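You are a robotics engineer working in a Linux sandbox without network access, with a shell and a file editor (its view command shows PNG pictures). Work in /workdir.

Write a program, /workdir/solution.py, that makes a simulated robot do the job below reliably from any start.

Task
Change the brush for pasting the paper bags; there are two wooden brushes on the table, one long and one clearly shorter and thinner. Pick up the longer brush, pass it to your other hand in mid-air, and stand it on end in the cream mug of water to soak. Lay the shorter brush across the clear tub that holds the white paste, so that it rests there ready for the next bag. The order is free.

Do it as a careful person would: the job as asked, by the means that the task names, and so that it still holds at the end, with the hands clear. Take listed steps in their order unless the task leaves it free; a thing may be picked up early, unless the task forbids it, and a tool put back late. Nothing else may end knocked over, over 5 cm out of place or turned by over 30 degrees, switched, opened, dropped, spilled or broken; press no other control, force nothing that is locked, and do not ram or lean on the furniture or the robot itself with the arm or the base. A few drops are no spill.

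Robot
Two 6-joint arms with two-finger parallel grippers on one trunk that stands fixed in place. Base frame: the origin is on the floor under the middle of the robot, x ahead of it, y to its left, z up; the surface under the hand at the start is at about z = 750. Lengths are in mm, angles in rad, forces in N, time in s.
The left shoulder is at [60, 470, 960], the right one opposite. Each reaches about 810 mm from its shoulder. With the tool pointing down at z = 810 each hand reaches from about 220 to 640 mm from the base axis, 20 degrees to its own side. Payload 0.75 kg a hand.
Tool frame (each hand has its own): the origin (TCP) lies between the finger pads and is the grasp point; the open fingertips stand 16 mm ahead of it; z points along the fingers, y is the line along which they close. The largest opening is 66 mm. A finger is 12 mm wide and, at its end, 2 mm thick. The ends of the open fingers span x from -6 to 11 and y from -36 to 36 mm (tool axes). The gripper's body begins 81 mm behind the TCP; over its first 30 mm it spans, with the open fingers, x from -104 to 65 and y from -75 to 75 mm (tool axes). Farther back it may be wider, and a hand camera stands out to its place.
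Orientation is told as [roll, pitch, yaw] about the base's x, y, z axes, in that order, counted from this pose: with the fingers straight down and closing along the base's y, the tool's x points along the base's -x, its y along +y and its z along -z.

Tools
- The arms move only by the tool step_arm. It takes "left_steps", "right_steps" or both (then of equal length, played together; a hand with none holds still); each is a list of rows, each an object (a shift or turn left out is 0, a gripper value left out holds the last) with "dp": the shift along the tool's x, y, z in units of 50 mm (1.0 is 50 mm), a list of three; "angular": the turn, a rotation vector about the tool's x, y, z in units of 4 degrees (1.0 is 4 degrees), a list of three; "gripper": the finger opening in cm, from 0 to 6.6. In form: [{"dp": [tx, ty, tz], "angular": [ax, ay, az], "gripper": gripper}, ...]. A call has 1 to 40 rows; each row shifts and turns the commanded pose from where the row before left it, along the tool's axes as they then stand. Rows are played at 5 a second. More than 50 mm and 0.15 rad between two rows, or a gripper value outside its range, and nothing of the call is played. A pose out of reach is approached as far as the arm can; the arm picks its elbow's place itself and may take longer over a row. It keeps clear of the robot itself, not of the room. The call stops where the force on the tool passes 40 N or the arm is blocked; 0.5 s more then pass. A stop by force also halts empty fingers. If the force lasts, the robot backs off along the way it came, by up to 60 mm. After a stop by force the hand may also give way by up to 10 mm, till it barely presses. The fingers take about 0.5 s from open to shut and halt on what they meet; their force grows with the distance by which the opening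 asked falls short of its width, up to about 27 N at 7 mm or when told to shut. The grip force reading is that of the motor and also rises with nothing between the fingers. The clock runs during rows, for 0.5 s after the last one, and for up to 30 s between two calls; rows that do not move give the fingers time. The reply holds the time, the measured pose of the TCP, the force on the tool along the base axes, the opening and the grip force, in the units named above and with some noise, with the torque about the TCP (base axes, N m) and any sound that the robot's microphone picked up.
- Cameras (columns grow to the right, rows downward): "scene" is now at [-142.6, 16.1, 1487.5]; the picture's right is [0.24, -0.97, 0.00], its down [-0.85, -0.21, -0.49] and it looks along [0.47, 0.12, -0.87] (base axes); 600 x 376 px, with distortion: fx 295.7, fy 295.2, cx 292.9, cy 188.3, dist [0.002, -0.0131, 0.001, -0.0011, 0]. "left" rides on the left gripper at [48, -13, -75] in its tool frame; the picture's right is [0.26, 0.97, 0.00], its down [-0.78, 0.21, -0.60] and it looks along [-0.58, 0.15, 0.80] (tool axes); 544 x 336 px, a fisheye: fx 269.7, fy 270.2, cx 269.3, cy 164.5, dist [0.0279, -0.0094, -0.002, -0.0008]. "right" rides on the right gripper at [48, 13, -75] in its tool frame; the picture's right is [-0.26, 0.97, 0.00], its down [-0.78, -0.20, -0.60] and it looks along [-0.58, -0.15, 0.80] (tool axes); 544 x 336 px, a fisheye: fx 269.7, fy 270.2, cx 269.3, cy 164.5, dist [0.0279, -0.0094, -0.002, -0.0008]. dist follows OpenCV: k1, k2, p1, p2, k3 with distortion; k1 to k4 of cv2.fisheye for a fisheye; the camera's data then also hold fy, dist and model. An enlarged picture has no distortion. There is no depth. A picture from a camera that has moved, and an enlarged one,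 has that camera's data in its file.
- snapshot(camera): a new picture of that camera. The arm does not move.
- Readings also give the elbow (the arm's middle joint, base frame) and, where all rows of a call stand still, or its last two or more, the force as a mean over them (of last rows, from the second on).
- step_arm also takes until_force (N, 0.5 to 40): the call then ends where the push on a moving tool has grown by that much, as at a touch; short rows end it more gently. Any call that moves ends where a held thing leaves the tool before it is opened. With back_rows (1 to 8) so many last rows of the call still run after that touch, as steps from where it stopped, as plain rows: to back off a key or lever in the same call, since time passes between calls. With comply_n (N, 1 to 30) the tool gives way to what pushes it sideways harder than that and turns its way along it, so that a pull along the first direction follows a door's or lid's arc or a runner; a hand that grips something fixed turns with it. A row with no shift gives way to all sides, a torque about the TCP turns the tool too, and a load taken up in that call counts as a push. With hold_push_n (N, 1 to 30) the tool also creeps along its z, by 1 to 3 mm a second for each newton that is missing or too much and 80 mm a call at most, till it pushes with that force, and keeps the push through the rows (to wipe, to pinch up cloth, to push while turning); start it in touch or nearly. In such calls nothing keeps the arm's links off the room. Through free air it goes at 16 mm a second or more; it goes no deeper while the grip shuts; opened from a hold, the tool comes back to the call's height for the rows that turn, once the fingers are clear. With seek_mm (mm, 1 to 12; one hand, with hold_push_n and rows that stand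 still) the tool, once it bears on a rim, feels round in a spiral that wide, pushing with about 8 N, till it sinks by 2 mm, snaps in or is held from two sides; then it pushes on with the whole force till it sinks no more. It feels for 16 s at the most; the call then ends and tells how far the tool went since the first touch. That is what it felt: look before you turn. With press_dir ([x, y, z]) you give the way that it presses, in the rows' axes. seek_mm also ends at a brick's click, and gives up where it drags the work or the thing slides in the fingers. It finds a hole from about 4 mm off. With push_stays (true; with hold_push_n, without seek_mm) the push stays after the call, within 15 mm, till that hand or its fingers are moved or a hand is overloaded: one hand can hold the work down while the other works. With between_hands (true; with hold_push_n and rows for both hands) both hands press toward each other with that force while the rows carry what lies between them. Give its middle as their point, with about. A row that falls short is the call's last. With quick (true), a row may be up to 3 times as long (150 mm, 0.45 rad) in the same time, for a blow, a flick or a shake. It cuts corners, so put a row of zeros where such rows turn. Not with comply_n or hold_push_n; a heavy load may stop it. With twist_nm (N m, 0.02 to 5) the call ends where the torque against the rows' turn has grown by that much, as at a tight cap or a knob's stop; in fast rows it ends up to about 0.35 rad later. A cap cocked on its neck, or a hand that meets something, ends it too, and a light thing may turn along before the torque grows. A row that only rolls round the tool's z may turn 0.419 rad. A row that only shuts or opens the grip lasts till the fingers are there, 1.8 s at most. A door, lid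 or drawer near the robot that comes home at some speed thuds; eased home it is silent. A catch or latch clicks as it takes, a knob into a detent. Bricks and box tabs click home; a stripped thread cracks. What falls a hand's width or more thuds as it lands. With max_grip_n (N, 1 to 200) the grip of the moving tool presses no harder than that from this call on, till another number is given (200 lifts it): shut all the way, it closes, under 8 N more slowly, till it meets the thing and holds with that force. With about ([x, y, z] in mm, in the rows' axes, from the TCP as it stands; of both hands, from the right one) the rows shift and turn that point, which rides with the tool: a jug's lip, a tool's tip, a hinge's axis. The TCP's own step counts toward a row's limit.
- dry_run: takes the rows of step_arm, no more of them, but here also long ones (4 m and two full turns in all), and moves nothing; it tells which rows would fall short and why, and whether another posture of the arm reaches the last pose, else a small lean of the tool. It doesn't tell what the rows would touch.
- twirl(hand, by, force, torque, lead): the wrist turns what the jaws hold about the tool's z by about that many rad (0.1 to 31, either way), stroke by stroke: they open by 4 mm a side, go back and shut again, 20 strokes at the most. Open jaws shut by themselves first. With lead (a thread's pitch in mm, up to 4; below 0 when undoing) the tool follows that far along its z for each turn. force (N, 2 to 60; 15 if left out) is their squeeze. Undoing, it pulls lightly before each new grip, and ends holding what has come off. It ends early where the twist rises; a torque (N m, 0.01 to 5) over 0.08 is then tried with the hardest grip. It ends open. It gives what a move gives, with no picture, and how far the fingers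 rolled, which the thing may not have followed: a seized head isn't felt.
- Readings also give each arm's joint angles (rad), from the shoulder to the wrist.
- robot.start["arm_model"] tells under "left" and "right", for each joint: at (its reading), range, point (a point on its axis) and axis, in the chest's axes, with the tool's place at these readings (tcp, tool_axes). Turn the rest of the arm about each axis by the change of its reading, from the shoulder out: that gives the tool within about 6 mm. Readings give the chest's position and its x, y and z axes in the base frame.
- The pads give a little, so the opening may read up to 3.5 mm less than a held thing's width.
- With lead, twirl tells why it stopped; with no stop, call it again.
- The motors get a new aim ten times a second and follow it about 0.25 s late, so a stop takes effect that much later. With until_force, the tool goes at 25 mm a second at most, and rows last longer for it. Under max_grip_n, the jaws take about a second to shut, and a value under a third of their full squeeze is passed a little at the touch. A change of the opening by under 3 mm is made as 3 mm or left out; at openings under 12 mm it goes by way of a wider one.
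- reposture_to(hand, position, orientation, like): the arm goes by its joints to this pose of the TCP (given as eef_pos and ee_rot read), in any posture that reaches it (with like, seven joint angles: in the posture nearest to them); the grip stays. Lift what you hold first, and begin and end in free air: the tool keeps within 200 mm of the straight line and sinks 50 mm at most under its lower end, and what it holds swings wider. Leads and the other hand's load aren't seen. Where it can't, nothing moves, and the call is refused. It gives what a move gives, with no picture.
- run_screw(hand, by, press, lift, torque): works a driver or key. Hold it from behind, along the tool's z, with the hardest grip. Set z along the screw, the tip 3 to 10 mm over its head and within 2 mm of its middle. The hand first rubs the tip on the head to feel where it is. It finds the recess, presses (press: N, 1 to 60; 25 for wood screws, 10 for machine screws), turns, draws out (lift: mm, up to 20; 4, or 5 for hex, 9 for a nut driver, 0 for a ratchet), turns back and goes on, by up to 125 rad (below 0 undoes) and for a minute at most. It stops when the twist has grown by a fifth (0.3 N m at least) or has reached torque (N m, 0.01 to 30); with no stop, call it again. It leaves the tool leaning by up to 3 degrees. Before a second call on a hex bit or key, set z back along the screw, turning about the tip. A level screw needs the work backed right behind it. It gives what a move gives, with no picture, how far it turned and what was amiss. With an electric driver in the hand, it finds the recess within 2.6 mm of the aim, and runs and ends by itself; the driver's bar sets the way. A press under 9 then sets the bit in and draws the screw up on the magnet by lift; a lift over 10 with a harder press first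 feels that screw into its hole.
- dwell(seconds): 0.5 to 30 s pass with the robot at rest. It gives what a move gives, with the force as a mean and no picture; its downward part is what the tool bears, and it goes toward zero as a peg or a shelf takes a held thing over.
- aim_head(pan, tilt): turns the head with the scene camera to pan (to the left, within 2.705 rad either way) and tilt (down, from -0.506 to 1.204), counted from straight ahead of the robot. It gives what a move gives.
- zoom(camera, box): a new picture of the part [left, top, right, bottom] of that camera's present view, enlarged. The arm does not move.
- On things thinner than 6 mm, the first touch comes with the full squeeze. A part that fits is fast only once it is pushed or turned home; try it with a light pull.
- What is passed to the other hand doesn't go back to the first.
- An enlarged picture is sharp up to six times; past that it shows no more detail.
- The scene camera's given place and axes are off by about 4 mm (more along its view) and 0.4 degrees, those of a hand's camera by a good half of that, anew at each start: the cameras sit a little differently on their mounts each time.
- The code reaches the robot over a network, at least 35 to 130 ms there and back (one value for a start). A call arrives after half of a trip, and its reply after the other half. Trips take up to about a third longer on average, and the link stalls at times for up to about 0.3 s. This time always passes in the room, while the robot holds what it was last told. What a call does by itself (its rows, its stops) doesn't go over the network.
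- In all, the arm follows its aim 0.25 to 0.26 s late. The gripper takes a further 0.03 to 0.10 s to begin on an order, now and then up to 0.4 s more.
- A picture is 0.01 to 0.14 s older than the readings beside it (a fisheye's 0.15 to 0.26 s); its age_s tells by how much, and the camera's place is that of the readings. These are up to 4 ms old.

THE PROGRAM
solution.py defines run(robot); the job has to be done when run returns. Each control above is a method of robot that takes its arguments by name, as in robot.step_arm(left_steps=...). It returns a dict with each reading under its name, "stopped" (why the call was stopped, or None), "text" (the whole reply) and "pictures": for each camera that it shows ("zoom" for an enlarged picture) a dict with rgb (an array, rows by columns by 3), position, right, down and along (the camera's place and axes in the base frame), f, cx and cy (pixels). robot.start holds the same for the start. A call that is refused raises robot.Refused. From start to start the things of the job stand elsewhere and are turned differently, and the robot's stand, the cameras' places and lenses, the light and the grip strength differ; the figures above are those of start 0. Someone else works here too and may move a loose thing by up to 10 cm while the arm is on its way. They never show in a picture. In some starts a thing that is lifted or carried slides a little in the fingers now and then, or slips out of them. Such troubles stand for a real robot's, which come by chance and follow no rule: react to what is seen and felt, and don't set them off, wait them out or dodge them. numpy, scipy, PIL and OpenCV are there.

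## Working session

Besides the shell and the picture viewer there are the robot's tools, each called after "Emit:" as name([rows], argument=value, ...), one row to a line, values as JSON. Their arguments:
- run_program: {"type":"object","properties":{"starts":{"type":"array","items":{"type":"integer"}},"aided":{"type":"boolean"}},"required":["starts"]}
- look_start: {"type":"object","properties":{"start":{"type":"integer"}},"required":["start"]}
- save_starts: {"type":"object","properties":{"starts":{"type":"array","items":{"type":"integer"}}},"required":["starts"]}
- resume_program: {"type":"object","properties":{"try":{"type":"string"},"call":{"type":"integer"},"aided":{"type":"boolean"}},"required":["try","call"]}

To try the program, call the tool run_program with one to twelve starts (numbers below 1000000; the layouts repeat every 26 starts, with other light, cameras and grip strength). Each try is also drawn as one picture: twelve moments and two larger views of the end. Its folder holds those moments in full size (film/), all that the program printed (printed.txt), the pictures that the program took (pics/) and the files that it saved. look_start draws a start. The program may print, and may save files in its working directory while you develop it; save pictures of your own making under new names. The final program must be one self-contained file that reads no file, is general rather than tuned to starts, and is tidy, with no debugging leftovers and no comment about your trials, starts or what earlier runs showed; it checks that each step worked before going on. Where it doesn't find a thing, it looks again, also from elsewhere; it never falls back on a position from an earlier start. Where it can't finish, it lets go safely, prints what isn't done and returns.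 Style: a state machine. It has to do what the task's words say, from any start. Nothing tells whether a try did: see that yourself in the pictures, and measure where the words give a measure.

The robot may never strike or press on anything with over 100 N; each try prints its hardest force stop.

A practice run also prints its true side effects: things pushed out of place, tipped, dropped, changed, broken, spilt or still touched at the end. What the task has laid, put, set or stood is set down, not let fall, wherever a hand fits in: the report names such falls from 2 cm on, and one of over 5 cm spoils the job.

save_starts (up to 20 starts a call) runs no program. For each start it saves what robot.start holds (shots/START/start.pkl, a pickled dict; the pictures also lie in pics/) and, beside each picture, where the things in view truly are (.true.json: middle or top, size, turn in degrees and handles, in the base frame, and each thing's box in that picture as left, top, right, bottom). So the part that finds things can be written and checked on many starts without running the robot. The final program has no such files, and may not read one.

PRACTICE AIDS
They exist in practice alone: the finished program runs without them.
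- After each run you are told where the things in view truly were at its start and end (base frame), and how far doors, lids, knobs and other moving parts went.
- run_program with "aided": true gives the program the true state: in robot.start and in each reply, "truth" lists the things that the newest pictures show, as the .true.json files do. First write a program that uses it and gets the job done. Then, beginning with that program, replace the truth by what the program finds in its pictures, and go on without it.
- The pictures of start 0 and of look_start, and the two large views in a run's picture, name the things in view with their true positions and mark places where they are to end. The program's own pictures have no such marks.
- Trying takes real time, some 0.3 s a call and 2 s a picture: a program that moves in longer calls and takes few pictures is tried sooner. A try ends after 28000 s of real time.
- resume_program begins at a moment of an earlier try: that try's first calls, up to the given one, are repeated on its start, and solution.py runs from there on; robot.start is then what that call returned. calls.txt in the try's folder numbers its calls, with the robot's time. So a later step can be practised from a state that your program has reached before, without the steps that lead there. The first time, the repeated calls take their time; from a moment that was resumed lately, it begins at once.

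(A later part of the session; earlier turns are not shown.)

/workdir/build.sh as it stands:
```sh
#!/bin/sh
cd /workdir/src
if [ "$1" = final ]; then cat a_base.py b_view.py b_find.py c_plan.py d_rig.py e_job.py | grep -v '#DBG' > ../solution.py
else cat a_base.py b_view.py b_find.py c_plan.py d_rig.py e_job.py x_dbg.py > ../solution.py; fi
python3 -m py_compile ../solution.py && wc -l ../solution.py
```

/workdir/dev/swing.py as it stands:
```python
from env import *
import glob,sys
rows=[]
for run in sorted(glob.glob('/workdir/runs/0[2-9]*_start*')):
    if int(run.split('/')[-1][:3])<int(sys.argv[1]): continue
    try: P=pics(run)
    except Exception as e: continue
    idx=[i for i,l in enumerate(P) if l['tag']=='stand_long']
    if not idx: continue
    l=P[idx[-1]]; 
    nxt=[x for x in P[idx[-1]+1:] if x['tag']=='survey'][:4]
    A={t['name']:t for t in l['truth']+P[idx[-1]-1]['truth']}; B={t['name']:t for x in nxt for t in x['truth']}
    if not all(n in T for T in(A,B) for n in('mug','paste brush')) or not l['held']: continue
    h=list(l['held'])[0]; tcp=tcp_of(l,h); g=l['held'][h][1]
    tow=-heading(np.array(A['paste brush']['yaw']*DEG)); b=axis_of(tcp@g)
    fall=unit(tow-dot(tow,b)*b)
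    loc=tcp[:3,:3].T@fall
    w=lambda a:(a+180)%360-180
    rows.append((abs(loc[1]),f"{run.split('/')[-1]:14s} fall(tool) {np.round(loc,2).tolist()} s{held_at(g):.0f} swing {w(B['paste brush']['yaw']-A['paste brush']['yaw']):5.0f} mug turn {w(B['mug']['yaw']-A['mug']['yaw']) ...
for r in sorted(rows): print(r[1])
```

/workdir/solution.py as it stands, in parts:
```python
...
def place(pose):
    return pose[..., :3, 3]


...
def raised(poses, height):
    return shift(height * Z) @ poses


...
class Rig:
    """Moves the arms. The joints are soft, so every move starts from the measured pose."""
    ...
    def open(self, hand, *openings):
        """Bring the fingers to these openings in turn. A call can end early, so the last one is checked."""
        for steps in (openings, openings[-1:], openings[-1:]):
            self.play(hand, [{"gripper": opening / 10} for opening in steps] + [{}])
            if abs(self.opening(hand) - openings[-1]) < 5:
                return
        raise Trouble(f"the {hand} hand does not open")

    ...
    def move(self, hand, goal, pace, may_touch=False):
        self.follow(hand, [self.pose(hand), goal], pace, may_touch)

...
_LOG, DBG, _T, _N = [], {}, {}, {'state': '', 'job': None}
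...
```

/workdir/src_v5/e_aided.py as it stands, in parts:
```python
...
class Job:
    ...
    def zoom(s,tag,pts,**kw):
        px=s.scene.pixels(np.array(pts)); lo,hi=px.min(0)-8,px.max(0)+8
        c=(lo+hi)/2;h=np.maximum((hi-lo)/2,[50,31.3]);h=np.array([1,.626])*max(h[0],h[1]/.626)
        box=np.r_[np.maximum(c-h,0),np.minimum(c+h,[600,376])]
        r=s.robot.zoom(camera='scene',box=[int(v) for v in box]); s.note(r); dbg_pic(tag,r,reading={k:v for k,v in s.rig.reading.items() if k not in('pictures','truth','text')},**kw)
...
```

```bash
cd /workdir && cat src/b_find.py
```

```text
# ---------------------------------------------------------------- finding the mug and the tub

ROUND = heading(np.arange(0, 360, 10) * DEG)
RESTING_LEAN = 34 * DEG


def best_spot(spots, scores):
    best = np.unravel_index(np.argmax(scores), scores.shape)
    return spots[best], scores[best]


def lightness(view, points):
    return np.log(view.colours(points).mean(-1) + 10)


def rim_centre(view, spot):
    """The exact middle of the rim's inner edge, from a spot near it."""
    ways, radii = heading(np.arange(0, 360, 3) * DEG), MUG_BORE + np.arange(-4, 3.1, 0.1)
    for _ in range(2):
        rise = ndimage.gaussian_filter1d(lightness(view, spot + ways[:, None] * radii[:, None]), 5, axis=1, order=1)
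        edge = radii[np.argmax(rise, axis=1)]
        circle = least_squares(lambda c: ways[:, :2] @ c[:2] + c[2] - edge, [0, 0, MUG_BORE], loss="cauchy", f_scale=0.4)
        spot = spot + [*circle.x[:2], 0]
    return spot


def find_mug(view, middle, reach):
    """The middle of the mug's rim, or None. The body is a cream patch, the rim a light ring."""
    spots = level_grid(np.r_[middle[:2], MUG_RIM], reach, 8.0)
    body = np.concatenate([28 * ROUND[::4] - depth * Z for depth in (0, 55, 85)])
    spot, share = best_spot(spots, creamy(view.colours(spots[..., None, :] + body)).mean(-1))
    spots = level_grid(spot, 30, 1.0)
    inner, rim, outer = [lightness(view, spots[..., None, :] + radius * ROUND)
                         for radius in (MUG_BORE - 3, MUG_BORE + 2, MUG_RADIUS + 3)]
    spot, ring = best_spot(spots, np.clip(np.minimum(rim - inner, np.abs(rim - outer)) / 0.12, 0, 1).mean(-1))
    dbg(f"    mug share {share:.2f} ring {ring:.2f}")  #DBG
    return rim_centre(view, spot) if share > 0.4 and ring > 0.55 else None


def handle_ways(view, mug):
    """The directions in which the mug's handle may stick out; the body can hide some."""
    arch = [mug + reach * ROUND - depth * Z for reach, depth in ((52, 17), (64, 23), (72, 36), (70, 52), (58, 68))]
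    red, yellow = tints(view.colours(np.stack(arch, axis=1)))
    share = (within(red, -0.1, 0.27, 0.05) * within(yellow, 0.04, 0.35, 0.03)).mean(-1)
    return ROUND[share > min(0.7, share.max() - 0.1)]


def tub_outline():
    """Points round the tub's rim in its own frame, and the outward direction at each."""
    angles = np.arange(0, 360, 5) * DEG
    rays = heading(angles) * np.r_[TUB_HALF, 0]
    points = rays / np.max(np.abs(rays[:, :2]) / TUB_HALF, axis=1, keepdims=True)
    core = np.clip(points, -np.r_[TUB_HALF - TUB_CORNER, 0], np.r_[TUB_HALF - TUB_CORNER, 0])
    normals = unit(points - core)
    return core + TUB_CORNER * normals, normals


def gradient(image, blur):
    """As complex numbers, so that their squares tell an edge's direction without its sign."""
    return ndimage.gaussian_filter(image, blur, (1, 0)) + 1j * ndimage.gaussian_filter(image, blur, (0, 1))


def lumpy_white(rgb, light):
    """Where pale things are shaded in all directions, as paste is and the edges of paper are not."""
    pale = ndimage.minimum_filter(within(np.hypot(*tints(rgb)), -1, 0.15, 0.05) * (rgb[..., 1] > 60), 5)
    squares = (pale * gradient(light, 1.2)) ** 2
    undirected = ndimage.gaussian_filter(np.abs(squares), 4) - np.abs(ndimage.gaussian_filter(squares, 4))
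    return within(np.sqrt(np.maximum(undirected, 0)), 0.007, np.inf, 0.007)


def find_tub(view, middle, reach, trust=0.0):
    """The tub's frame, on the middle of its rim, or None. It is an outline round lumpy white paste.

    A match close to the middle is favoured by trust, which makes up for what an arm hides.
    """
    step, margin = 1.5, 80
    spots = level_grid(np.r_[middle[:2], TUB_RIM], np.add(reach, margin * step), step)
    rgb = view.colours(spots)
    light, table = np.log(rgb.mean(-1) + 10), bare(rgb)
    squares = gradient(light, 0.8) ** 2
    edges = ndimage.gaussian_filter(squares / (np.abs(squares) + 0.02 ** 2), 1.0)
    favour = trust * (np.linalg.norm((spots - middle)[..., :2], axis=-1) < 15)
    paste = np.where(favour > 0, 1.0, np.minimum(ndimage.uniform_filter(lumpy_white(rgb, light), 50) / 0.85, 1))
    cells = np.argwhere(paste[margin:-margin:2, margin:-margin:2] > 0.4) * 2 + margin
    if not len(cells):
        return None

    def values(image, offsets):
        rows, columns = np.round(offsets[:, :2] / step).astype(int).T
        return image.ravel()[(cells @ [image.shape[1], 1])[:, None] + rows * image.shape[1] + columns]

    best, best_score = None, 0.0
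    note = 0, 0  #DBG
    for yaw in np.arange(0, 180, 3) * DEG:
        points, normals = [carry(turn(Z, yaw), part) for part in tub_outline()]
        facing = (normals[:, 0] - 1j * normals[:, 1]) ** 2
        scores = ((values(edges, points) * facing).real + values(table, points + 6 * normals) / 2
                  - values(table, points - 4 * normals)).mean(-1) * paste[tuple(cells.T)]
        cell, score = best_spot(cells, scores + favour[tuple(cells.T)])
        if score > best_score:
            best, best_score = shift(spots[tuple(cell)]) @ turn(Z, yaw), score
            note = paste[tuple(cell)], len(cells)  #DBG
    dbg(f"    tub score {best_score:.2f} paste {note[0]:.2f} {note[1]}")  #DBG
    return best if best_score > 0.4 else None


# ---------------------------------------------------------------- finding the brushes

@dataclass
class Trace:
    """A wooden handle in a picture, as rays from the camera."""
    eye: np.ndarray
    focal: float
    sides: np.ndarray  # along its two edges
    ends: np.ndarray
    whole: np.ndarray  # for each end: the wood stops there, it is not just hidden
    tufts: np.ndarray  # for each end: how clearly a ferrule goes on from it

    def flipped(self):
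        return Trace(self.eye, self.focal, self.sides[::-1], self.ends[::-1], self.whole[::-1], self.tufts[::-1])


def facing(view, line):
    """The same line with its y axis across the line of sight."""
    return frame(place(line), axis_of(line), place(line) - view.eye)


def strip(view, line, s, t):
    return view.colours(along(line, s)[:, None] + scaled(t, axis_of(line, 1)))


def seek_handle(view, line, s, pivot, reach, swing):
    """The line of the clearest wooden stripe over the stretch s that passes within reach at the pivot."""
    line, half = facing(view, line), 130
    core = ndimage.uniform_filter1d(wooden(strip(view, line, s, np.arange(-half, half + 1.0))), 7, axis=1)
    stripe = core - np.maximum(np.roll(core, 13, 1), np.roll(core, -13, 1))
    offset, slope = combinations(np.arange(-reach, reach + 1.0), np.arange(-swing, swing + 1e-6, 0.01))
    columns = np.clip(np.round(offset[:, None] + slope[:, None] * (s - pivot)).astype(int) + half, 0, 2 * half)
    best = np.argmax(stripe[np.arange(len(s)), columns].mean(-1) * (1 - 0.3 * (offset / reach) ** 2))
    return line @ shift([pivot, offset[best], 0]) @ turn(Z, np.arctan(slope[best])) @ shift(-pivot * X)


def runs(mask):
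    return np.flatnonzero(np.diff(np.r_[0, mask.astype(int), 0])).reshape(-1, 2)


def covers(lanes):
    """Where something in front lies over the middle one of three lanes and on beside it."""
    return lanes[:, 1] & (lanes[:, 0] | lanes[:, 2])


def trace_handle(view, line, first, last):
    """The handle that lies on a line between first and last, or None."""
    s, t = np.arange(first - 60, last + 60.0), np.arange(-16, 16.1, 0.25)
    middle = len(t) // 2
    rgb = ndimage.uniform_filter1d(strip(view, line, s, t), 3, axis=0)
    wood = wooden(rgb)
    present = (wood[:, middle - 8:middle + 9].mean(1) > 0.4) & (s >= first) & (s <= last)
    present = ndimage.binary_opening(present, np.ones(5))
    if present.sum() < 25:
        return None
    lanes = ndimage.uniform_filter1d(rgb, 9, axis=1)[:, [middle - 44, middle, middle + 44]]
    dark = (lanes[..., 0] < 0.5 * np.median(lanes[present, 1, 0])) & (tints(lanes)[0] < 0.25)
    joined = ndimage.binary_closing(present | dark[:, 1], np.ones(14))
    start, stop = max(runs(joined), key=lambda run: present[run[0]:run[1]].sum())
    rows = start + np.flatnonzero(present[start:stop])
    if len(rows) < 25:
        return None

    contrast = np.linalg.norm(ndimage.gaussian_filter1d(rgb, 1.5, axis=1, order=1), axis=-1)
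    sides = []
    for row in rows[2:-2:3]:
        band = max(runs(ndimage.binary_closing(wood[row] > 0.4, np.ones(7))),
                   key=lambda run: min(run[1], middle + 12) - max(run[0], middle - 12), default=(0, 0))
        if 6 <= band[0] and band[1] <= len(t) - 6:
            edges = [edge - 6 + np.argmax(contrast[row, edge - 6:edge + 6]) for edge in band]
            sides.append(along(line, s[row]) + scaled(t[edges], axis_of(line, 1)))
    if len(sides) < 6:
        return None

    hidden = covers(dark) | covers(creamy(lanes) > 0.5) | (looks_like(lanes[:, 1], (44, 95), (0.2, 0.6)) > 0.5)
    stands_out = np.linalg.norm(np.diff(np.log(lanes + 10), axis=1), axis=-1).min(1)
    tuft = np.clip(stands_out / 0.3, 0, 1) * within(tints(lanes[:, 1])[0], -1, 0.25, 0.1)
    beyond = np.array([rows[0] - np.arange(3, 50), rows[-1] + np.arange(3, 50)])
    return Trace(view.eye, view.focal[0], unit(np.swapaxes(sides, 0, 1) - view.eye),
                 unit(along(line, s[rows[[0, -1]]]) - view.eye),
                 hidden[beyond[:, :20]].mean(1) < 0.4, tuft[beyond].mean(1))


def passing(eye, rays, brush):
    """Where rays pass a brush: how far along it, how far aside, how far away, and at what angle."""
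    direction, offset = axis_of(brush), place(brush) - eye
    cosine, normal = rays @ direction, np.cross(direction, rays)
    sine = np.linalg.norm(normal, axis=-1)
    s = (cosine * (rays @ offset) - offset @ direction) / sine ** 2
    return s, normal @ offset / sine, rays @ offset + s * cosine, np.arctan2(sine, cosine)


def trace_errors(trace, kind, brush, blur):
    """How far a trace is from the outline of a brush, whose edges the picture shows blur pixels too far out."""
    s, aside, distance, _ = passing(trace.eye, trace.sides, brush)
    sides = ([[-1], [1]] * aside - kind.radius(s)) / distance * trace.focal - blur
    sides = sides / (1 + (sides / 2) ** 2) ** np.where(sides < 0, 0.5, 0.25) * 6 / np.sqrt(sides.size)
    s, _, distance, angle = passing(trace.eye, trace.ends, brush)
    ends = np.array([0, kind.wood])
    bulge = kind.radius(ends) / np.tan(angle)
    overshoot = s - ends - [-abs(bulge[0]), bulge[1]]
    overshoot = np.where(trace.whole, overshoot, [min(overshoot[0], 0), max(overshoot[1], 0)])
    ends = overshoot / (1.5 + 1.5 * distance / trace.focal / np.sin(angle))
    return np.r_[sides.ravel(), ends / (1 + (ends / 3) ** 2) ** 0.25]


def fit_brush(traces, kind, guess, pivot, slack, swing):
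    """The pose that explains the traces best, and its misfit.

    The guess is trusted within slack (mm along the guess's axes) at the pivot and within swing in direction.
    """
    def posed(change):
        return guess @ shift(pivot * X + change[:3]) @ turn(Z, change[3]) @ turn(Y, change[4]) @ shift(-pivot * X)

    def errors(change):
        return np.concatenate([trace_errors(trace, kind, posed(change), change[5]) for trace in traces]
                              + [change[:3] / slack, change[3:5] / swing, change[5:] / 0.5])

    result = least_squares(errors, np.zeros(6), x_scale=[5, 5, 5, 0.03, 0.03, 0.5], max_nfev=30)
    DBG['bias'] = result.x[5]  #DBG
    return posed(result.x), 2 * result.cost / len(traces)


def measure_brush(views, kind, guess, pivot, slack, swing, screen=None):
    """The pose of a brush that is expected near the guess, or None. The balls of screen may hide its ends."""
    dbg_guess(kind.name, guess, pivot, slack, swing, screen)  #DBG
    traces = []
    for view in views:
        line = seek_handle(view, guess, np.arange(0, kind.wood, 3.0), pivot, 45, 0.5)
        trace = trace_handle(view, line, -70, kind.wood + 150)
        if trace is None:
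            return None
        if screen is not None:
            trace.whole &= ~screened(screen, view.eye, trace.ends, passing(view.eye, trace.ends, guess)[2] + 30, 18)
        traces.append(trace)
    brush, misfit = fit_brush(traces, kind, guess, pivot, slack, swing)
    dbg("    measure", *[f"n{t.sides.shape[1]} whole{t.whole.astype(int)}" for t in traces], f"misfit {misfit:.1f} bias {DBG['bias']:.2f}", 'd', (along(brush, pivot) - along(guess, pivot)) @ guess[:3, :3], 'a', np.degrees(axis_of(brush) @ guess[:3, 1:3]))  #DBG
    DBG['traces'] = traces  #DBG
    return brush if misfit < 70 else None


def find_handles(view, middle, reach):
    """Traces of the longest wooden stripes in a stretch of the table."""
    spots = level_grid(np.r_[middle[:2], TABLE + 30], reach, 1.5)
    points = spots[ndimage.binary_opening(wooden(view.colours(spots)) > 0.5, np.ones((3, 3)))]
    normals, traces = heading(np.arange(180) * DEG), []
    while len(points) > 60 and len(traces) < 5:
        offsets = np.round((points - middle) @ normals.T / 2).astype(int) + 500
        votes = ndimage.uniform_filter1d([np.bincount(row, minlength=1000) for row in offsets.T], 5, axis=1)
        index, offset = np.unravel_index(np.argmax(votes), votes.shape)
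        near = np.abs(offsets[:, index] - offset) <= 5
        line = frame(np.median(points[near], axis=0), np.cross(Z, normals[index]))
        line = seek_handle(view, line, np.arange(-150, 150, 2.0), 0.0, 10, 0.1)
        traces.append(trace_handle(view, line, -320, 320))
        points = points[~near]
    return [trace for trace in traces if trace]


def resting_pose(view, trace, kind, tub):
    """How a brush must lie on the table or the tub to give this trace, butt first, and the misfit."""
    heights = np.arange(TABLE + 5, TABLE + 130, 4.0)
    butt, end = [view.at_height(ray, z) for ray, z in zip(trace.ends, combinations(heights, heights))]
    direction, missing = unit(end - butt), kind.wood - np.linalg.norm(end - butt, axis=-1)
    share = 0.5 + (int(trace.whole[1]) - int(trace.whole[0])) / 2
    brush = frame(butt - scaled(share * missing, direction), direction)
    s = np.linspace(0, kind.length, 60)
    points = carry(brush, scaled(s, X))
    room = points[..., 2] - 5 - ground(tub, points)
    room = np.where(ground(tub, points) == PASTE_TOP, room - np.clip(room, -20, 0), room)
    misfit = ((room[:, s < kind.balance].min(1) / 4) ** 2 + (room[:, s > kind.balance].min(1) / 4) ** 2
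              + (np.where(trace.whole.all(), missing, np.minimum(missing, 0)) / (0.025 * kind.wood)) ** 2
              + (np.maximum(missing - 70, 0) / 6) ** 2 + 3 * np.minimum(np.abs(direction[:, 2]) / 0.1, 1))
    return brush[np.argmin(misfit)], misfit.min()


def find_standing(view, mug):
    """The pose of the long brush if it leans in the mug, or None."""
    towards, veer, lean = combinations(np.arange(0, 360, 3) * DEG, np.arange(-18, 19, 6) * DEG,
                                       np.arange(16, 41, 2) * DEG)
    up = scaled(np.sin(lean), heading(towards + veer)) + scaled(np.cos(lean), Z)
    rest = mug + (MUG_BORE - 7) * heading(towards)
    butt = rest + scaled(LONG.length - (MUG_RIM - MUG_FLOOR) / up[:, 2], up)
    rgb = view.colours(butt[:, None] - np.arange(4, 230, 6.0)[:, None] * up[:, None])
    shaft = wooden(rgb).mean(-1) / np.maximum(rgb.any(-1).mean(-1), 0.4)  # it may reach out of the picture
    span = np.linalg.norm(np.cross(up, unit(butt - view.eye)), axis=-1)
    best = np.argmax(shaft * (1 + span / 3) - np.abs(veer) / 5 - np.abs(lean - RESTING_LEAN) / 2)
    dbg(f"    standing score {shaft[best]:.2f} towards {towards[best]/DEG:.0f} veer {veer[best]/DEG:.0f} lean {lean[best]/DEG:.0f}")  #DBG
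    return frame(butt[best], -up[best], X) if shaft[best] > 0.65 else None


def find_lying(view, middle, reach, tub, standing):
    """The poses of the lying brushes that a picture shows, by kind."""
    options = []
    for number, found in enumerate(find_handles(view, middle, reach)):
        if standing is not None and np.abs(passing(view.eye, found.sides, standing)[1]).mean() < 20:
            continue
        for kind in (LONG, NARROW) if standing is None else (NARROW,):
            for trace in (found, found.flipped()):
                brush, misfit = resting_pose(view, trace, kind, tub)
                misfit += fit_brush([trace], kind, brush, kind.wood / 2, 10.0, 3 * DEG)[1]
                misfit += 8 * (1 + trace.tufts[0] - trace.tufts[1]) + 6 * np.sum(~trace.whole)
                if misfit < 70: dbg(f"    handle {number} {kind.name} n{trace.sides.shape[1]} whole{trace.whole.astype(int)} tufts{trace.tufts} misfit {misfit:.1f} bias {DBG['bias']:.2f}", dbg_brush(brush, kind))  #DBG
                options.append((misfit, number, kind, brush))
    brushes, used = {}, set()
    for misfit, number, kind, brush in sorted(options, key=lambda option: option[0]):
        if misfit < 45 and kind not in brushes and number not in used:
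            brushes[kind] = brush
            used.add(number)
    return brushes


def lies_across(tub, brush):
    """Whether the narrow brush rests level on the rim, balanced over the tub, with both ends beyond it."""
    points = along(brush, np.array([0, NARROW.balance, NARROW.length]))
    butt, balance, tip = beyond_rim(tub, points)
    return np.all(np.abs(points[:, 2] - TUB_RIM - 5) < 14) and min(butt, tip) > 5 and balance < -12


class Eyes:
    """Takes the pictures."""

    def __init__(self, robot):
        self.robot, pictures = robot, robot.start["pictures"]
        self.casts = {camera: colour_cast(picture["rgb"]) for camera, picture in pictures.items()}
        self.size = np.array(pictures["scene"]["rgb"].shape[1::-1])
        self.scene = View(pictures["scene"], 1.0)

    def aim(self, pan, tilt):
        self.robot.aim_head(pan=float(pan), tilt=float(tilt))
        ahead, left, up = (turn(Z, pan) @ turn(Y, tilt))[:3, :3].T
        self.scene.eye, self.scene.axes = NECK + NECK_TO_EYE * heading(pan), np.array([-left, -up, ahead])

    def enlarged(self, middle, width):
        half = self.size / 2 * min(width / self.size[0], 1)
        middle = np.clip(middle, half, self.size - half)
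        reply = self.robot.zoom(camera="scene", box=[int(edge) for edge in np.r_[middle - half, middle + half]])
        dbg_pic("zoom", reply)  #DBG
        return reply["pictures"]["zoom"]

    def overview(self, pan, tilt):
        self.aim(pan, tilt)
        parts = [self.enlarged(self.size / 2 + (right, down), 206) for right in (-100, 100) for down in (-85, 40)]
        return View(stitched(parts), self.casts["scene"])

    def close_up(self, points, aside=0.0):
        """A picture that holds the points. Turning the head aside from them shifts the camera, as for stereo."""
        x, y, z = (points.min(0) + points.max(0)) / 2 - NECK
        self.aim(np.arctan2(y, x) + aside, min(np.arctan2(-z, np.hypot(x, y) - NECK_TO_EYE), 0.95))
        pixels = self.scene.pixels(points)
        low, high = pixels.min(0) - 10, pixels.max(0) + 10
        width = max(100, *(high - low) * self.size[0] / self.size)
        return View(self.enlarged((low + high) / 2, width), self.casts["scene"])

    def from_hand(self, hand):
        reply = self.robot.snapshot(camera=hand)
        dbg_pic(hand, reply)  #DBG
        return View(reply["pictures"][hand], self.casts[hand])
```

Emit:
run_program(starts=[177,176,160,185,144,149], aided=true)

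```text
start 177: the program ran to its end; ended at 160 s after 94 calls; force stops 0; side effects: none; picture: runs/035_start177/film.png
truly, at the start (base frame, mm): paste brush middle [414.0, 163.0, 811.0], turned 64.0 degrees; mug middle [475.0, -87.0, 797.0], turned -176.0 degrees; narrow brush middle [243.0, 82.0, 755.0], turned 109.0 degrees; paste tub middle [429.0, 164.0, 778.0], turned -81.0 degrees; bone folder middle [442.0, -189.0, 753.0], turned -18.0 degrees; starch paste middle [424.0, 177.0, 769.0]; half-made paper bag middle [368.0, 458.0, 754.0]; card mat middle [375.0, 462.0, 750.0], its own corners [[238.0, 691.0, 750.0], [226.0, 238.0, 750.0], [509.0, 251.0, 750.0], [525.0, 668.0, 750.0]], 100% lying open; paper sheet under the former middle [366.0, 492.0, 751.0], its own corners [[213.0, 718.0, 750.0], [224.0, 249.0, 751.0], [519.0, 289.0, 751.0], [508.0, 710.0, 750.0]], 100% lying open; cardboard former middle [453.0, 459.0, 753.0], turned -90.0 degrees; spare blank middle [681.0, -34.0, 751.0], its own corners [[551.0, 178.0, 751.0], [546.0, -242.0, 751.0], [811.0, -245.0, 751.0], [816.0, 175.0, 751.0]], 100% lying open; spare blank middle [683.0, -37.0, 752.0], its own corners [[555.0, 175.0, 752.0], [546.0, -245.0, 752.0], [811.0, -250.0, 752.0], [820.0, 170.0, 752.0]], 100% lying open; spare blank middle [683.0, -35.0, 750.0], its own corners [[556.0, 178.0, 750.0], [546.0, -242.0, 750.0], [811.0, -248.0, 751.0], [821.0, 171.0, 750.0]], 100% lying open; spare blank middle [684.0, -28.0, 751.0], its own corners [[549.0, 181.0, 751.0], [554.0, -239.0, 751.0], [819.0, -236.0, 751.0], [814.0, 184.0, 751.0]], 100% lying open; spare blank middle [687.0, -40.0, 750.0], its own corners [[550.0, 167.0, 750.0], [561.0, -253.0, 750.0],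 [825.0, -246.0, 750.0], [814.0, 174.0, 750.0]], 100% lying open; spare blank middle [689.0, -28.0, 751.0], its own corners [[553.0, 180.0, 751.0], [560.0, -240.0, 751.0], [825.0, -235.0, 751.0], [818.0, 185.0, 751.0]], 100% lying open
truly, at the end (base frame, mm): paste brush middle [555.0, -101.0, 900.0], turned 173.0 degrees; mug middle [475.0, -87.0, 797.0], turned -176.0 degrees; narrow brush middle [413.0, 165.0, 810.0], turned 0.0 degrees; paste tub middle [429.0, 164.0, 778.0], turned -81.0 degrees; half-made paper bag middle [368.0, 458.0, 754.0]; paper sheet under the former middle [366.0, 492.0, 751.0], its own corners [[213.0, 718.0, 750.0], [224.0, 249.0, 751.0], [519.0, 289.0, 751.0], [508.0, 710.0, 750.0]], 100% lying open; card mat middle [375.0, 462.0, 750.0], its own corners [[238.0, 691.0, 750.0], [226.0, 238.0, 750.0], [509.0, 251.0, 750.0], [525.0, 668.0, 750.0]], 100% lying open; cardboard former middle [453.0, 459.0, 753.0], turned -90.0 degrees; starch paste middle [434.0, 158.0, 772.0]; bone folder middle [442.0, -189.0, 753.0], turned -18.0 degrees
Done.

start 176: the program ran to its end; ended at 156 s after 88 calls; force stops 0; side effects: none; picture: runs/035_start176/film.png
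truly, at the start (base frame, mm): paste brush middle [414.0, 163.0, 811.0], turned 64.0 degrees; mug middle [391.0, -78.0, 797.0], turned -31.0 degrees; narrow brush middle [249.0, 42.0, 755.0], turned 105.0 degrees; paste tub middle [429.0, 164.0, 778.0], turned -81.0 degrees; starch paste middle [424.0, 177.0, 769.0]; half-made paper bag middle [368.0, 458.0, 754.0]; card mat middle [375.0, 462.0, 750.0], its own corners [[238.0, 691.0, 750.0], [226.0, 238.0, 750.0], [509.0, 251.0, 750.0], [525.0, 668.0, 750.0]], 100% lying open; bone folder middle [442.0, -189.0, 753.0], turned -18.0 degrees; cardboard former middle [453.0, 459.0, 753.0], turned -90.0 degrees; paper sheet under the former middle [366.0, 492.0, 751.0], its own corners [[213.0, 718.0, 750.0], [224.0, 249.0, 751.0], [519.0, 289.0, 751.0], [508.0, 710.0, 750.0]], 100% lying open
truly, at the end (base frame, mm): paste brush middle [441.0, -81.0, 903.0], turned 168.0 degrees; mug middle [391.0, -78.0, 797.0], turned -31.0 degrees; narrow brush middle [412.0, 156.0, 810.0], turned 20.0 degrees; paste tub middle [429.0, 164.0, 778.0], turned -81.0 degrees; half-made paper bag middle [368.0, 458.0, 754.0]; paper sheet under the former middle [366.0, 492.0, 751.0], its own corners [[213.0, 718.0, 750.0], [224.0, 249.0, 751.0], [519.0, 289.0, 751.0], [508.0, 710.0, 750.0]], 100% lying open; card mat middle [375.0, 462.0, 750.0], its own corners [[238.0, 691.0, 750.0], [226.0, 238.0, 750.0], [509.0, 251.0, 750.0], [525.0, 668.0, 750.0]], 100% lying open; cardboard former middle [453.0, 459.0, 753.0], turned -90.0 degrees; starch paste middle [425.0, 177.0, 769.0]; bone folder middle [442.0, -189.0, 753.0], turned -18.0 degrees
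Done.

start 160: the program ran to its end; ended at 146 s after 90 calls; force stops 0; side effects: none; picture: runs/035_start160/film.png
truly, at the start (base frame, mm): paste brush middle [364.0, 113.0, 811.0], turned 64.0 degrees; mug middle [372.0, -128.0, 797.0], turned 165.0 degrees; narrow brush middle [250.0, -111.0, 755.0], turned 91.0 degrees; paste tub middle [379.0, 114.0, 778.0], turned -81.0 degrees; starch paste middle [374.0, 127.0, 769.0]; bone folder middle [392.0, -239.0, 753.0], turned -18.0 degrees; cardboard former middle [403.0, 409.0, 753.0], turned -90.0 degrees; half-made paper bag middle [318.0, 408.0, 754.0]; card mat middle [325.0, 412.0, 750.0], its own corners [[188.0, 641.0, 750.0], [176.0, 188.0, 750.0], [459.0, 201.0, 750.0], [475.0, 618.0, 750.0]], 100% lying open; paper sheet under the former middle [316.0, 442.0, 751.0], its own corners [[163.0, 668.0, 750.0], [174.0, 199.0, 751.0], [469.0, 239.0, 751.0], [458.0, 660.0, 750.0]], 100% lying open; spare blank middle [631.0, -84.0, 751.0], its own corners [[501.0, 128.0, 751.0], [496.0, -292.0, 751.0], [761.0, -295.0, 751.0], [766.0, 125.0, 751.0]], 100% lying open; spare blank middle [633.0, -87.0, 752.0], its own corners [[505.0, 125.0, 752.0], [496.0, -295.0, 752.0], [761.0, -300.0, 752.0], [770.0, 120.0, 752.0]], 100% lying open; spare blank middle [633.0, -85.0, 750.0], its own corners [[506.0, 128.0, 750.0], [496.0, -292.0, 750.0], [761.0, -298.0, 751.0], [771.0, 121.0, 750.0]], 100% lying open; spare blank middle [634.0, -78.0, 751.0], its own corners [[499.0, 131.0, 751.0], [504.0, -289.0, 751.0], [769.0, -286.0, 751.0], [764.0, 134.0, 751.0]], 100% lying open; spare blank middle [637.0, -90.0, 750.0], its own corners [[500.0, 117.0, 750.0], [511.0, -303.0, 750.0],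 [775.0, -296.0, 750.0], [764.0, 124.0, 750.0]], 100% lying open; spare blank middle [639.0, -78.0, 751.0], its own corners [[503.0, 130.0, 751.0], [510.0, -290.0, 751.0], [775.0, -285.0, 751.0], [768.0, 135.0, 751.0]], 100% lying open
truly, at the end (base frame, mm): paste brush middle [443.0, -99.0, 899.0], turned -153.0 degrees; mug middle [372.0, -128.0, 797.0], turned 165.0 degrees; narrow brush middle [350.0, 107.0, 810.0], turned 9.0 degrees; paste tub middle [379.0, 114.0, 778.0], turned -81.0 degrees; paper sheet under the former middle [316.0, 442.0, 751.0], its own corners [[163.0, 668.0, 750.0], [174.0, 199.0, 751.0], [469.0, 239.0, 751.0], [458.0, 660.0, 750.0]], 100% lying open; half-made paper bag middle [318.0, 408.0, 754.0]; card mat middle [325.0, 412.0, 750.0], its own corners [[188.0, 641.0, 750.0], [176.0, 188.0, 750.0], [459.0, 201.0, 750.0], [475.0, 618.0, 750.0]], 100% lying open; cardboard former middle [403.0, 409.0, 753.0], turned -90.0 degrees; bone folder middle [392.0, -239.0, 753.0], turned -18.0 degrees; paper bag middle [425.0, 761.0, 752.0]; paper bag middle [450.0, 800.0, 782.0]; paper bag middle [522.0, 722.0, 753.0]; paper bag middle [442.0, 805.0, 778.0]; paper bag middle [429.0, 803.0, 771.0]; paper bag middle [428.0, 800.0, 768.0]; paper bag middle [428.0, 808.0, 775.0]
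Done.

start 185: the program ran to its end; ended at 157 s after 91 calls; force stops 0; side effects: none; picture: runs/035_start185/film.png
truly, at the start (base frame, mm): paste brush middle [264.0, 338.0, 811.0], turned 109.0 degrees; mug middle [412.0, 158.0, 797.0], turned -135.0 degrees; narrow brush middle [239.0, 183.0, 755.0], turned 138.0 degrees; paste tub middle [282.0, 349.0, 778.0], turned -35.0 degrees; starch paste middle [273.0, 355.0, 769.0]; cardboard former middle [67.0, 574.0, 753.0], turned -45.0 degrees; card mat middle [9.0, 521.0, 750.0], its own corners [[-249.0, 586.0, 750.0], [63.0, 258.0, 750.0], [253.0, 467.0, 750.0], [-30.0, 773.0, 750.0]], 100% lying open; paper sheet under the former middle [-18.0, 536.0, 751.0], its own corners [[-286.0, 587.0, 750.0], [53.0, 264.0, 751.0], [233.0, 501.0, 751.0], [-72.0, 791.0, 750.0]], 100% lying open; small paper sheet middle [395.0, 639.0, 751.0], its own corners [[292.0, 634.0, 751.0], [379.0, 537.0, 751.0], [498.0, 644.0, 751.0], [411.0, 741.0, 751.0]], 100% lying open; small paper sheet middle [395.0, 642.0, 751.0], its own corners [[293.0, 630.0, 751.0], [386.0, 539.0, 751.0], [498.0, 653.0, 751.0], [405.0, 744.0, 751.0]], 100% lying open; small paper sheet middle [395.0, 644.0, 751.0], its own corners [[293.0, 632.0, 751.0], [386.0, 542.0, 751.0], [497.0, 657.0, 751.0], [404.0, 747.0, 751.0]], 100% lying open; small paper sheet middle [402.0, 641.0, 750.0], its own corners [[299.0, 634.0, 750.0], [388.0, 539.0, 750.0], [505.0, 648.0, 750.0], [416.0, 744.0, 750.0]], 100% lying open; spare blank middle [574.0, 393.0, 751.0], its own corners [[331.0, 446.0, 751.0], [631.0, 152.0, 751.0], [817.0, 341.0, 751.0], [517.0, 635.0, 751.0]], 100% lying open; spare blank middle [578.0, 397.0, 751.0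], its own corners [[334.0, 447.0, 751.0], [637.0, 156.0, 751.0], [821.0, 346.0, 751.0], [519.0, 638.0, 751.0]], 100% lying open; spare blank middle [576.0, 387.0, 751.0], its own corners [[335.0, 445.0, 751.0], [628.0, 145.0, 751.0], [818.0, 330.0, 751.0], [524.0, 630.0, 751.0]], 100% lying open; spare blank middle [580.0, 386.0, 752.0], its own corners [[339.0, 446.0, 752.0], [630.0, 142.0, 752.0], [821.0, 326.0, 752.0], [530.0, 629.0, 752.0]], 100% lying open
truly, at the end (base frame, mm): paste brush middle [458.0, 116.0, 898.0], turned 121.0 degrees; mug middle [412.0, 158.0, 797.0], turned -135.0 degrees; narrow brush middle [273.0, 335.0, 810.0], turned 61.0 degrees; paste tub middle [282.0, 349.0, 778.0], turned -35.0 degrees; starch paste middle [273.0, 355.0, 769.0]; small paper sheet middle [395.0, 639.0, 751.0], its own corners [[292.0, 634.0, 751.0], [379.0, 537.0, 751.0], [498.0, 644.0, 751.0], [411.0, 741.0, 751.0]], 100% lying open; small paper sheet middle [395.0, 642.0, 751.0], its own corners [[293.0, 630.0, 751.0], [386.0, 539.0, 751.0], [498.0, 653.0, 751.0], [405.0, 744.0, 751.0]], 100% lying open; small paper sheet middle [402.0, 641.0, 750.0], its own corners [[299.0, 634.0, 750.0], [388.0, 539.0, 750.0], [505.0, 648.0, 750.0], [416.0, 744.0, 750.0]], 100% lying open; small paper sheet middle [395.0, 644.0, 751.0], its own corners [[293.0, 632.0, 751.0], [386.0, 542.0, 751.0], [497.0, 657.0, 751.0], [404.0, 747.0, 751.0]], 100% lying open; small paper sheet middle [398.0, 647.0, 750.0], its own corners [[296.0, 631.0, 750.0], [393.0, 544.0, 750.0], [500.0, 663.0, 750.0], [403.0, 750.0, 750.0]], 100% lying open; spare blank middle [574.0, 393.0, 751.0], its own corners [[331.0, 446.0, 751.0], [631.0, 152.0, 751.0], [817.0, 341.0, 751.0], [517.0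, 635.0, 751.0]], 100% lying open; spare blank middle [578.0, 397.0, 751.0], its own corners [[334.0, 447.0, 751.0], [637.0, 156.0, 751.0], [821.0, 346.0, 751.0], [519.0, 638.0, 751.0]], 100% lying open; spare blank middle [576.0, 387.0, 751.0], its own corners [[335.0, 445.0, 751.0], [628.0, 145.0, 751.0], [818.0, 330.0, 751.0], [524.0, 630.0, 751.0]], 100% lying open; spare blank middle [579.0, 388.0, 750.0], its own corners [[338.0, 448.0, 750.0], [628.0, 144.0, 750.0], [820.0, 327.0, 751.0], [530.0, 631.0, 750.0]], 100% lying open; spare blank middle [580.0, 386.0, 752.0], its own corners [[339.0, 446.0, 752.0], [630.0, 142.0, 752.0], [821.0, 326.0, 752.0], [530.0, 629.0, 752.0]], 100% lying open; spare blank middle [585.0, 387.0, 750.0], its own corners [[341.0, 436.0, 750.0], [646.0, 147.0, 750.0], [829.0, 339.0, 750.0], [524.0, 628.0, 750.0]], 100% lying open
Done.

start 144: the program ran to its end; ended at 146 s after 90 calls; force stops 0; side effects: none; picture: runs/035_start144/film.png
truly, at the start (base frame, mm): paste brush middle [414.0, 163.0, 811.0], turned 64.0 degrees; mug middle [384.0, -75.0, 797.0], turned -109.0 degrees; narrow brush middle [243.0, 78.0, 755.0], turned -94.0 degrees; paste tub middle [429.0, 163.0, 778.0], turned -81.0 degrees; starch paste middle [424.0, 177.0, 769.0]; bone folder middle [442.0, -189.0, 753.0], turned -18.0 degrees; half-made paper bag middle [368.0, 458.0, 754.0]; card mat middle [375.0, 462.0, 750.0], its own corners [[238.0, 691.0, 750.0], [226.0, 238.0, 750.0], [509.0, 251.0, 750.0], [525.0, 668.0, 750.0]], 100% lying open; cardboard former middle [453.0, 459.0, 753.0], turned -90.0 degrees; paper sheet under the former middle [366.0, 492.0, 751.0], its own corners [[213.0, 718.0, 750.0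], [224.0, 249.0, 751.0], [519.0, 289.0, 751.0], [508.0, 710.0, 750.0]], 100% lying open; spare blank middle [681.0, -34.0, 751.0], its own corners [[551.0, 178.0, 751.0], [546.0, -242.0, 751.0], [811.0, -245.0, 751.0], [816.0, 175.0, 751.0]], 100% lying open; spare blank middle [683.0, -38.0, 752.0], its own corners [[555.0, 175.0, 752.0], [546.0, -245.0, 752.0], [811.0, -250.0, 752.0], [820.0, 170.0, 752.0]], 100% lying open; spare blank middle [683.0, -35.0, 750.0], its own corners [[556.0, 178.0, 750.0], [546.0, -242.0, 750.0], [811.0, -249.0, 751.0], [821.0, 171.0, 750.0]], 100% lying open; spare blank middle [684.0, -28.0, 751.0], its own corners [[549.0, 181.0, 751.0], [554.0, -239.0, 751.0], [819.0, -237.0, 751.0], [814.0, 183.0, 751.0]], 100% lying open; spare blank middle [687.0, -40.0, 750.0], its own corners [[550.0, 166.0, 750.0], [560.0, -253.0, 750.0], [825.0, -247.0, 750.0], [814.0, 173.0, 750.0]], 100% lying open; spare blank middle [689.0, -28.0, 751.0], its own corners [[553.0, 180.0, 751.0], [560.0, -240.0, 751.0], [825.0, -236.0, 751.0], [818.0, 184.0, 751.0]], 100% lying open
truly, at the end (base frame, mm): paste brush middle [452.0, -80.0, 901.0], turned 159.0 degrees; mug middle [384.0, -75.0, 797.0], turned -109.0 degrees; narrow brush middle [420.0, 163.0, 810.0], turned 9.0 degrees; paste tub middle [429.0, 164.0, 778.0], turned -81.0 degrees; half-made paper bag middle [368.0, 458.0, 754.0]; paper sheet under the former middle [366.0, 492.0, 751.0], its own corners [[213.0, 718.0, 750.0], [224.0, 249.0, 751.0], [519.0, 289.0, 751.0], [508.0, 710.0, 750.0]], 100% lying open; card mat middle [375.0, 462.0, 750.0], its own corners [[238.0, 691.0, 750.0], [226.0, 238.0, 750.0], [509.0, 251.0, 750.0], [525.0, 668.0, 750.0]], 100% lying open; cardboard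 former middle [453.0, 459.0, 753.0], turned -90.0 degrees; starch paste middle [430.0, 170.0, 770.0]; bone folder middle [442.0, -189.0, 753.0], turned -18.0 degrees
Done.

start 149: the program ran to its end; ended at 181 s after 113 calls; force stops 0; side effects: none; picture: runs/035_start149/film.png
truly, at the start (base frame, mm): paste brush middle [364.0, 163.0, 811.0], turned 64.0 degrees; mug middle [379.0, -80.0, 797.0], turned -177.0 degrees; narrow brush middle [216.0, -20.0, 755.0], turned -78.0 degrees; paste tub middle [379.0, 163.0, 778.0], turned -81.0 degrees; starch paste middle [374.0, 177.0, 769.0]; half-made paper bag middle [318.0, 458.0, 754.0]; cardboard former middle [403.0, 459.0, 753.0], turned -90.0 degrees; card mat middle [325.0, 462.0, 750.0], its own corners [[188.0, 691.0, 750.0], [176.0, 238.0, 750.0], [459.0, 251.0, 750.0], [475.0, 668.0, 750.0]], 100% lying open; paper sheet under the former middle [316.0, 492.0, 751.0], its own corners [[163.0, 718.0, 750.0], [174.0, 249.0, 751.0], [469.0, 289.0, 751.0], [458.0, 710.0, 750.0]], 100% lying open; bone folder middle [392.0, -189.0, 753.0], turned -18.0 degrees; small paper sheet middle [682.0, 272.0, 751.0], its own corners [[605.0, 341.0, 751.0], [598.0, 212.0, 751.0], [758.0, 203.0, 751.0], [765.0, 333.0, 751.0]], 100% lying open; small paper sheet middle [683.0, 274.0, 751.0], its own corners [[603.0, 338.0, 751.0], [604.0, 208.0, 751.0], [764.0, 210.0, 751.0], [763.0, 340.0, 751.0]], 100% lying open; small paper sheet middle [685.0, 276.0, 751.0], its own corners [[604.0, 340.0, 751.0], [606.0, 210.0, 751.0], [766.0, 213.0, 751.0], [764.0, 343.0, 751.0]], 100% lying open
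truly, at the end (base frame, mm): paste brush middle [458.0, -106.0, 902.0], turned 156.0 degrees; mug middle [379.0, -80.0, 797.0], turned -177.0 degrees; narrow brush middle [371.0, 165.0, 810.0], turned 5.0 degrees; paste tub middle [379.0, 164.0, 778.0], turned -81.0 degrees; half-made paper bag middle [318.0, 458.0, 754.0]; card mat middle [325.0, 462.0, 750.0], its own corners [[188.0, 691.0, 750.0], [176.0, 238.0, 750.0], [459.0, 251.0, 750.0], [475.0, 668.0, 750.0]], 100% lying open; paper sheet under the former middle [316.0, 492.0, 751.0], its own corners [[163.0, 718.0, 750.0], [174.0, 249.0, 751.0], [469.0, 289.0, 751.0], [458.0, 710.0, 750.0]], 100% lying open; cardboard former middle [403.0, 459.0, 753.0], turned -90.0 degrees; starch paste middle [382.0, 166.0, 771.0]; bone folder middle [392.0, -189.0, 753.0], turned -18.0 degrees
pick_narrow: the left hand's camera does not find the narrow brush
Done.
```

```bash
cd /workdir && for s in 177 176 160 185 144 149; do echo == $s; grep -E "PASTE|lay error|STATE lay|STATE pass" runs/035_start$s/dbg.txt | cut -c1-80 | tr '\n' ';'; echo; done; sed -n '/STATE lay_narrow/,$p' runs/035_start177/dbg.txt | cut -c1-150; cd dev; python3 swing.py 35
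```

```text
== 177
  PASTE ([424.0, 177.0, 769.0], 794.0);STATE pass_on t28 cpu5;  PASTE ([425.0, 176.0, 769.0], 794.0);STATE lay_narrow t129 cpu13;  lay error [ 0.   1.4 -0.9];  PASTE ([434.0, 158.0, 772.0], 806.0);
== 176
  PASTE ([424.0, 177.0, 769.0], 794.0);STATE pass_on t26 cpu5;STATE lay_narrow t133 cpu12;  lay error [ 0.2 -0.4  1.7];  PASTE ([425.0, 177.0, 769.0], 794.0);
== 160
  PASTE ([374.0, 127.0, 769.0], 794.0);STATE pass_on t28 cpu4;STATE lay_narrow t121 cpu10;  lay error [-0.3 -0.8  1. ];
== 185
  PASTE ([273.0, 355.0, 769.0], 794.0);STATE pass_on t26 cpu5;STATE lay_narrow t132 cpu13;  lay error [ 1.  -0.2  2.7];
== 144
  PASTE ([424.0, 177.0, 769.0], 794.0);STATE pass_on t27 cpu4;  PASTE ([429.0, 171.0, 770.0], 797.0);STATE lay_narrow t121 cpu11;  lay error [ 0.4 -0.5  1.9];  PASTE ([430.0, 170.0, 770.0], 798.0);
== 149
  PASTE ([374.0, 177.0, 769.0], 794.0);STATE pass_on t26 cpu4;  PASTE ([380.0, 170.0, 770.0], 797.0);STATE lay_narrow t157 cpu12;  lay error [-0.3  0.1  0.4];  PASTE ([382.0, 166.0, 771.0], 801.0);
STATE lay_narrow t129 cpu13
  plan cost 1.4 s 129 grip [-128.5   -0.    16.9] [ 1.  -0.  -0.1]
      t134 l n23 p[420.6 167.3 929.4] q[-39  25  79  -3  76 143] F[-15  11  -4] w8.4 g32.8 
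      t135 l n4 p[422.1 170.1 916.3] q[-39  27  79  -2  76 143] F[-7  6  0] w8.4 g32.6 
    pic#25 zoom
    tub score 1.00 paste 1.00 2966
    measure n48 whole[1 0] misfit 16.0 bias 0.34 d [-6.5 -2.9 -0.8] a [0.2 0.4]
  held mid[410.3 173.2 907.6] yaw-1.1 el-0.5 TRUE [407.0, 170.0, 905.0] yaw-1.0 el6 foot889.0
  lay change [ 7.2 -3.   1.5] [-0.2 -5.  -0.2]
      t139 l n8 p[426.8 168.8 845.6] q[-37  36  78  -5  73 145] F[-15  11   2] w8.4 g33.4 
      t141 l n4 p[429.4 165.9 846.5] q[-37  36  78  -6  73 145] F[-9  5  2] w8.4 g32.6 
    pic#26 zoom
    tub score 0.88 paste 1.00 3028
    measure n50 whole[1 0] misfit 13.1 bias 0.32 d [-5.2 -2.5 -0.7] a [0.4 0.3]
  held mid[418.3 168.5 838.6] yaw-1.1 el-5.4 TRUE [414.0, 165.0, 837.0] yaw0.0 el10 foot810.0
      t145 l n8 p[433.2 163.3 827.4] q[-37  38  78  -6  69 146] F[ 4 -3  7] w8.4 g32.9 
      t146 l n4 p[428.5 167.9 820.8] q[-37  38  79  -5  69 146] F[ 8 -5  4] w8.4 g33.0 
  lay error [ 0.   1.4 -0.9]
      t149 l n6 p[428.1 168.1 821. ] q[-37  38  79  -5  69 146] F[-8  5  0] w24.6 g0.0 
      t152 l n10 p[423.6 169.6 873.8] q[-37  35  75  -5  80 145] F[-3  2 -9] w24.6 g0.0 
STATE survey t152 cpu15
      t158 l n27 p[ 339.6  471.2 1086.5] q[  2 -16 102  -2  93   2] F[13  0  6] w24.6 g0.1 
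  PASTE ([434.0, 158.0, 772.0], 806.0)
    pic#27 zoom
    pic#28 zoom
    pic#29 zoom
    pic#30 zoom
    mug share 0.96 ring 0.95
    tub score 0.80 paste 1.00 6885
    standing score 1.00 towards 345 veer 6 lean 34
    handle 1 narrow brush n65 whole[1 1] tufts[0. 1.] misfit 17.0 bias -0.11 mid[411.  170.2 811. ] yaw0.4 el0.0
  mug [495.5 -82.  845. ] 7 TRUE [475.0, -87.0, 797.0] yaw-176.0 foot750.0
  tub [428.4 166.6 806. ] 99 TRUE [429.0, 164.0, 778.0] yaw-81.0 foot750.0
  long mid[558.1 -94.9 898.4] yaw171.0 el-56.0 TRUE [555.0, -101.0, 900.0] yaw173.0 el56 foot754.0
  narrow mid[411.  170.2 811. ] yaw0.4 el0.0 TRUE [413.0, 165.0, 810.0] yaw0.0 el0 foot805.0
035_start185   fall(tool) [0.02, 0.89, -0.45] s130 swing   -16 mug turn    0 shift 0 z 898.0
035_start177   fall(tool) [-0.01, 0.93, 0.38] s117 swing     1 mug turn    0 shift 0 z 900.0
035_start160   fall(tool) [0.02, 0.95, 0.31] s113 swing     3 mug turn    0 shift 0 z 900.0
035_start149   fall(tool) [-0.03, 0.97, -0.26] s151 swing    -4 mug turn    0 shift 0 z 902.0
035_start176   fall(tool) [-0.06, 0.97, 0.22] s111 swing     1 mug turn    0 shift 0 z 903.0
035_start144   fall(tool) [0.1, 0.99, -0.02] s120 swing     0 mug turn    0 shift 0 z 901.0
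```

```bash
cd /workdir && sed -n 82,90p runs/035_start177/calls.txt; cat > dev/t_paste.py <<'E'

def _show(robot, tag, rig):
    r = robot.zoom(camera="scene", box=[200, 100, 400, 280])
    T = {t['name']: t for t in r['truth']}
    p = T.get('starch paste', {})
    print(tag, rig.reading['time'], place(rig.pose('left')), 'paste', p.get('centre'), p.get('top_z'), 'nb', T.get('narrow brush', {}).get('centre'), T.get('narrow brush', {}).get('foot_top_z'))

def run(robot):
    _N['job'] = None
    rig = Rig(robot); rig.reading = robot.dwell(seconds=0.5)
    _show(robot, 'start', rig)
    pose = raised(rig.pose('left'), -25)
    rig.move('left', pose, 5.0); _show(robot, 'down', rig)
    rig.open('left', 16); _show(robot, 'open16', rig)
    rig.open('left', 26); _show(robot, 'open26', rig)
    rig.move('left', raised(pose, 75), 12.0); _show(robot, 'up', rig)
    rig.reading = robot.dwell(seconds=3); _show(robot, 'dwell', rig)
E
./build.sh && cat dev/t_paste.py >> solution.py; sed -n '/STATE pick_long/,/STATE pass_on/p' runs/035_start144/dbg.txt | cut -c1-150
```

```text
82 140.8 s step_arm
83 141.9 s aim_head
84 142.1 s zoom
85 144.6 s step_arm
86 146.1 s step_arm
87 149.1 s step_arm
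88 151.7 s step_arm
89 157.8 s step_arm
90 159.1 s aim_head
1650 ../solution.py
STATE pick_long t6 cpu3
  plan left cost 1.0+0.0 s 45 z [ 0.  0. -1.]
      t12 l n2 p[ 340.7  468.7 1075.8] q[  0 -14 103  -1  93   0] F[11  0  4] w38.1 g0.1 
      t16 l n17 p[359.2  45.9 893.4] q[ -55   37   67    1   77 -119] F[-12  17  -1] w38.1 g0.1 
      t18 l n5 p[359.5  40.6 871.6] q[ -55   39   67    0   74 -120] F[-9 13  2] w38.1 g0.0 
    pic#4 left
    measure n91 whole[0 1] misfit 11.8 bias 0.06 d [-0.  -6.3  2.1] a [ 0.4 -0.2]
  standoff 65.0 error [0.5 6.9 2.7] moved [-5.7  2.7 -2.1]
      t20 l n6 p[356.1  39.5 834.4] q[ -55   41   71    0   67 -119] F[ 2 -3  6] w38.1 g0.1 
      t21 l n4 p[353.4  42.6 829.3] q[ -55   41   72    0   67 -119] F[ 3 -4  2] w38.1 g0.0 
    pic#5 left
    measure n93 whole[1 1] misfit 14.5 bias 0.07 d [12.6  2.  -3.7] a [-0.5  2.2]
  standoff 28.0 error [-0.5 -1.6 -6.7] moved [-3.7  1.9  2. ]
      t23 l n5 p[353.6  42.1 811.3] q[ -55   43   73    0   64 -119] F[ 1 -3  5] w38.1 g0.1 
    pic#6 left
    measure n86 whole[1 0] misfit 25.1 bias -0.03 d [1.3 0.5 0.6] a [ 0.2 -1.6]
  standoff 0 error [-0.9 -1.6  4.3] moved [-3.3  1.7  1. ]
      t24 l n2 p[353.3  42.9 809.4] q[ -55   43   73    0   64 -119] F[ 3 -5  5] w5.3 g33.3 
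      t27 l n12 p[350.9  46.1 882.4] q[ -56   38   66    0   78 -119] F[ 4 -4 -7] w5.1 g33.0 
STATE pass_on t27 cpu4
```

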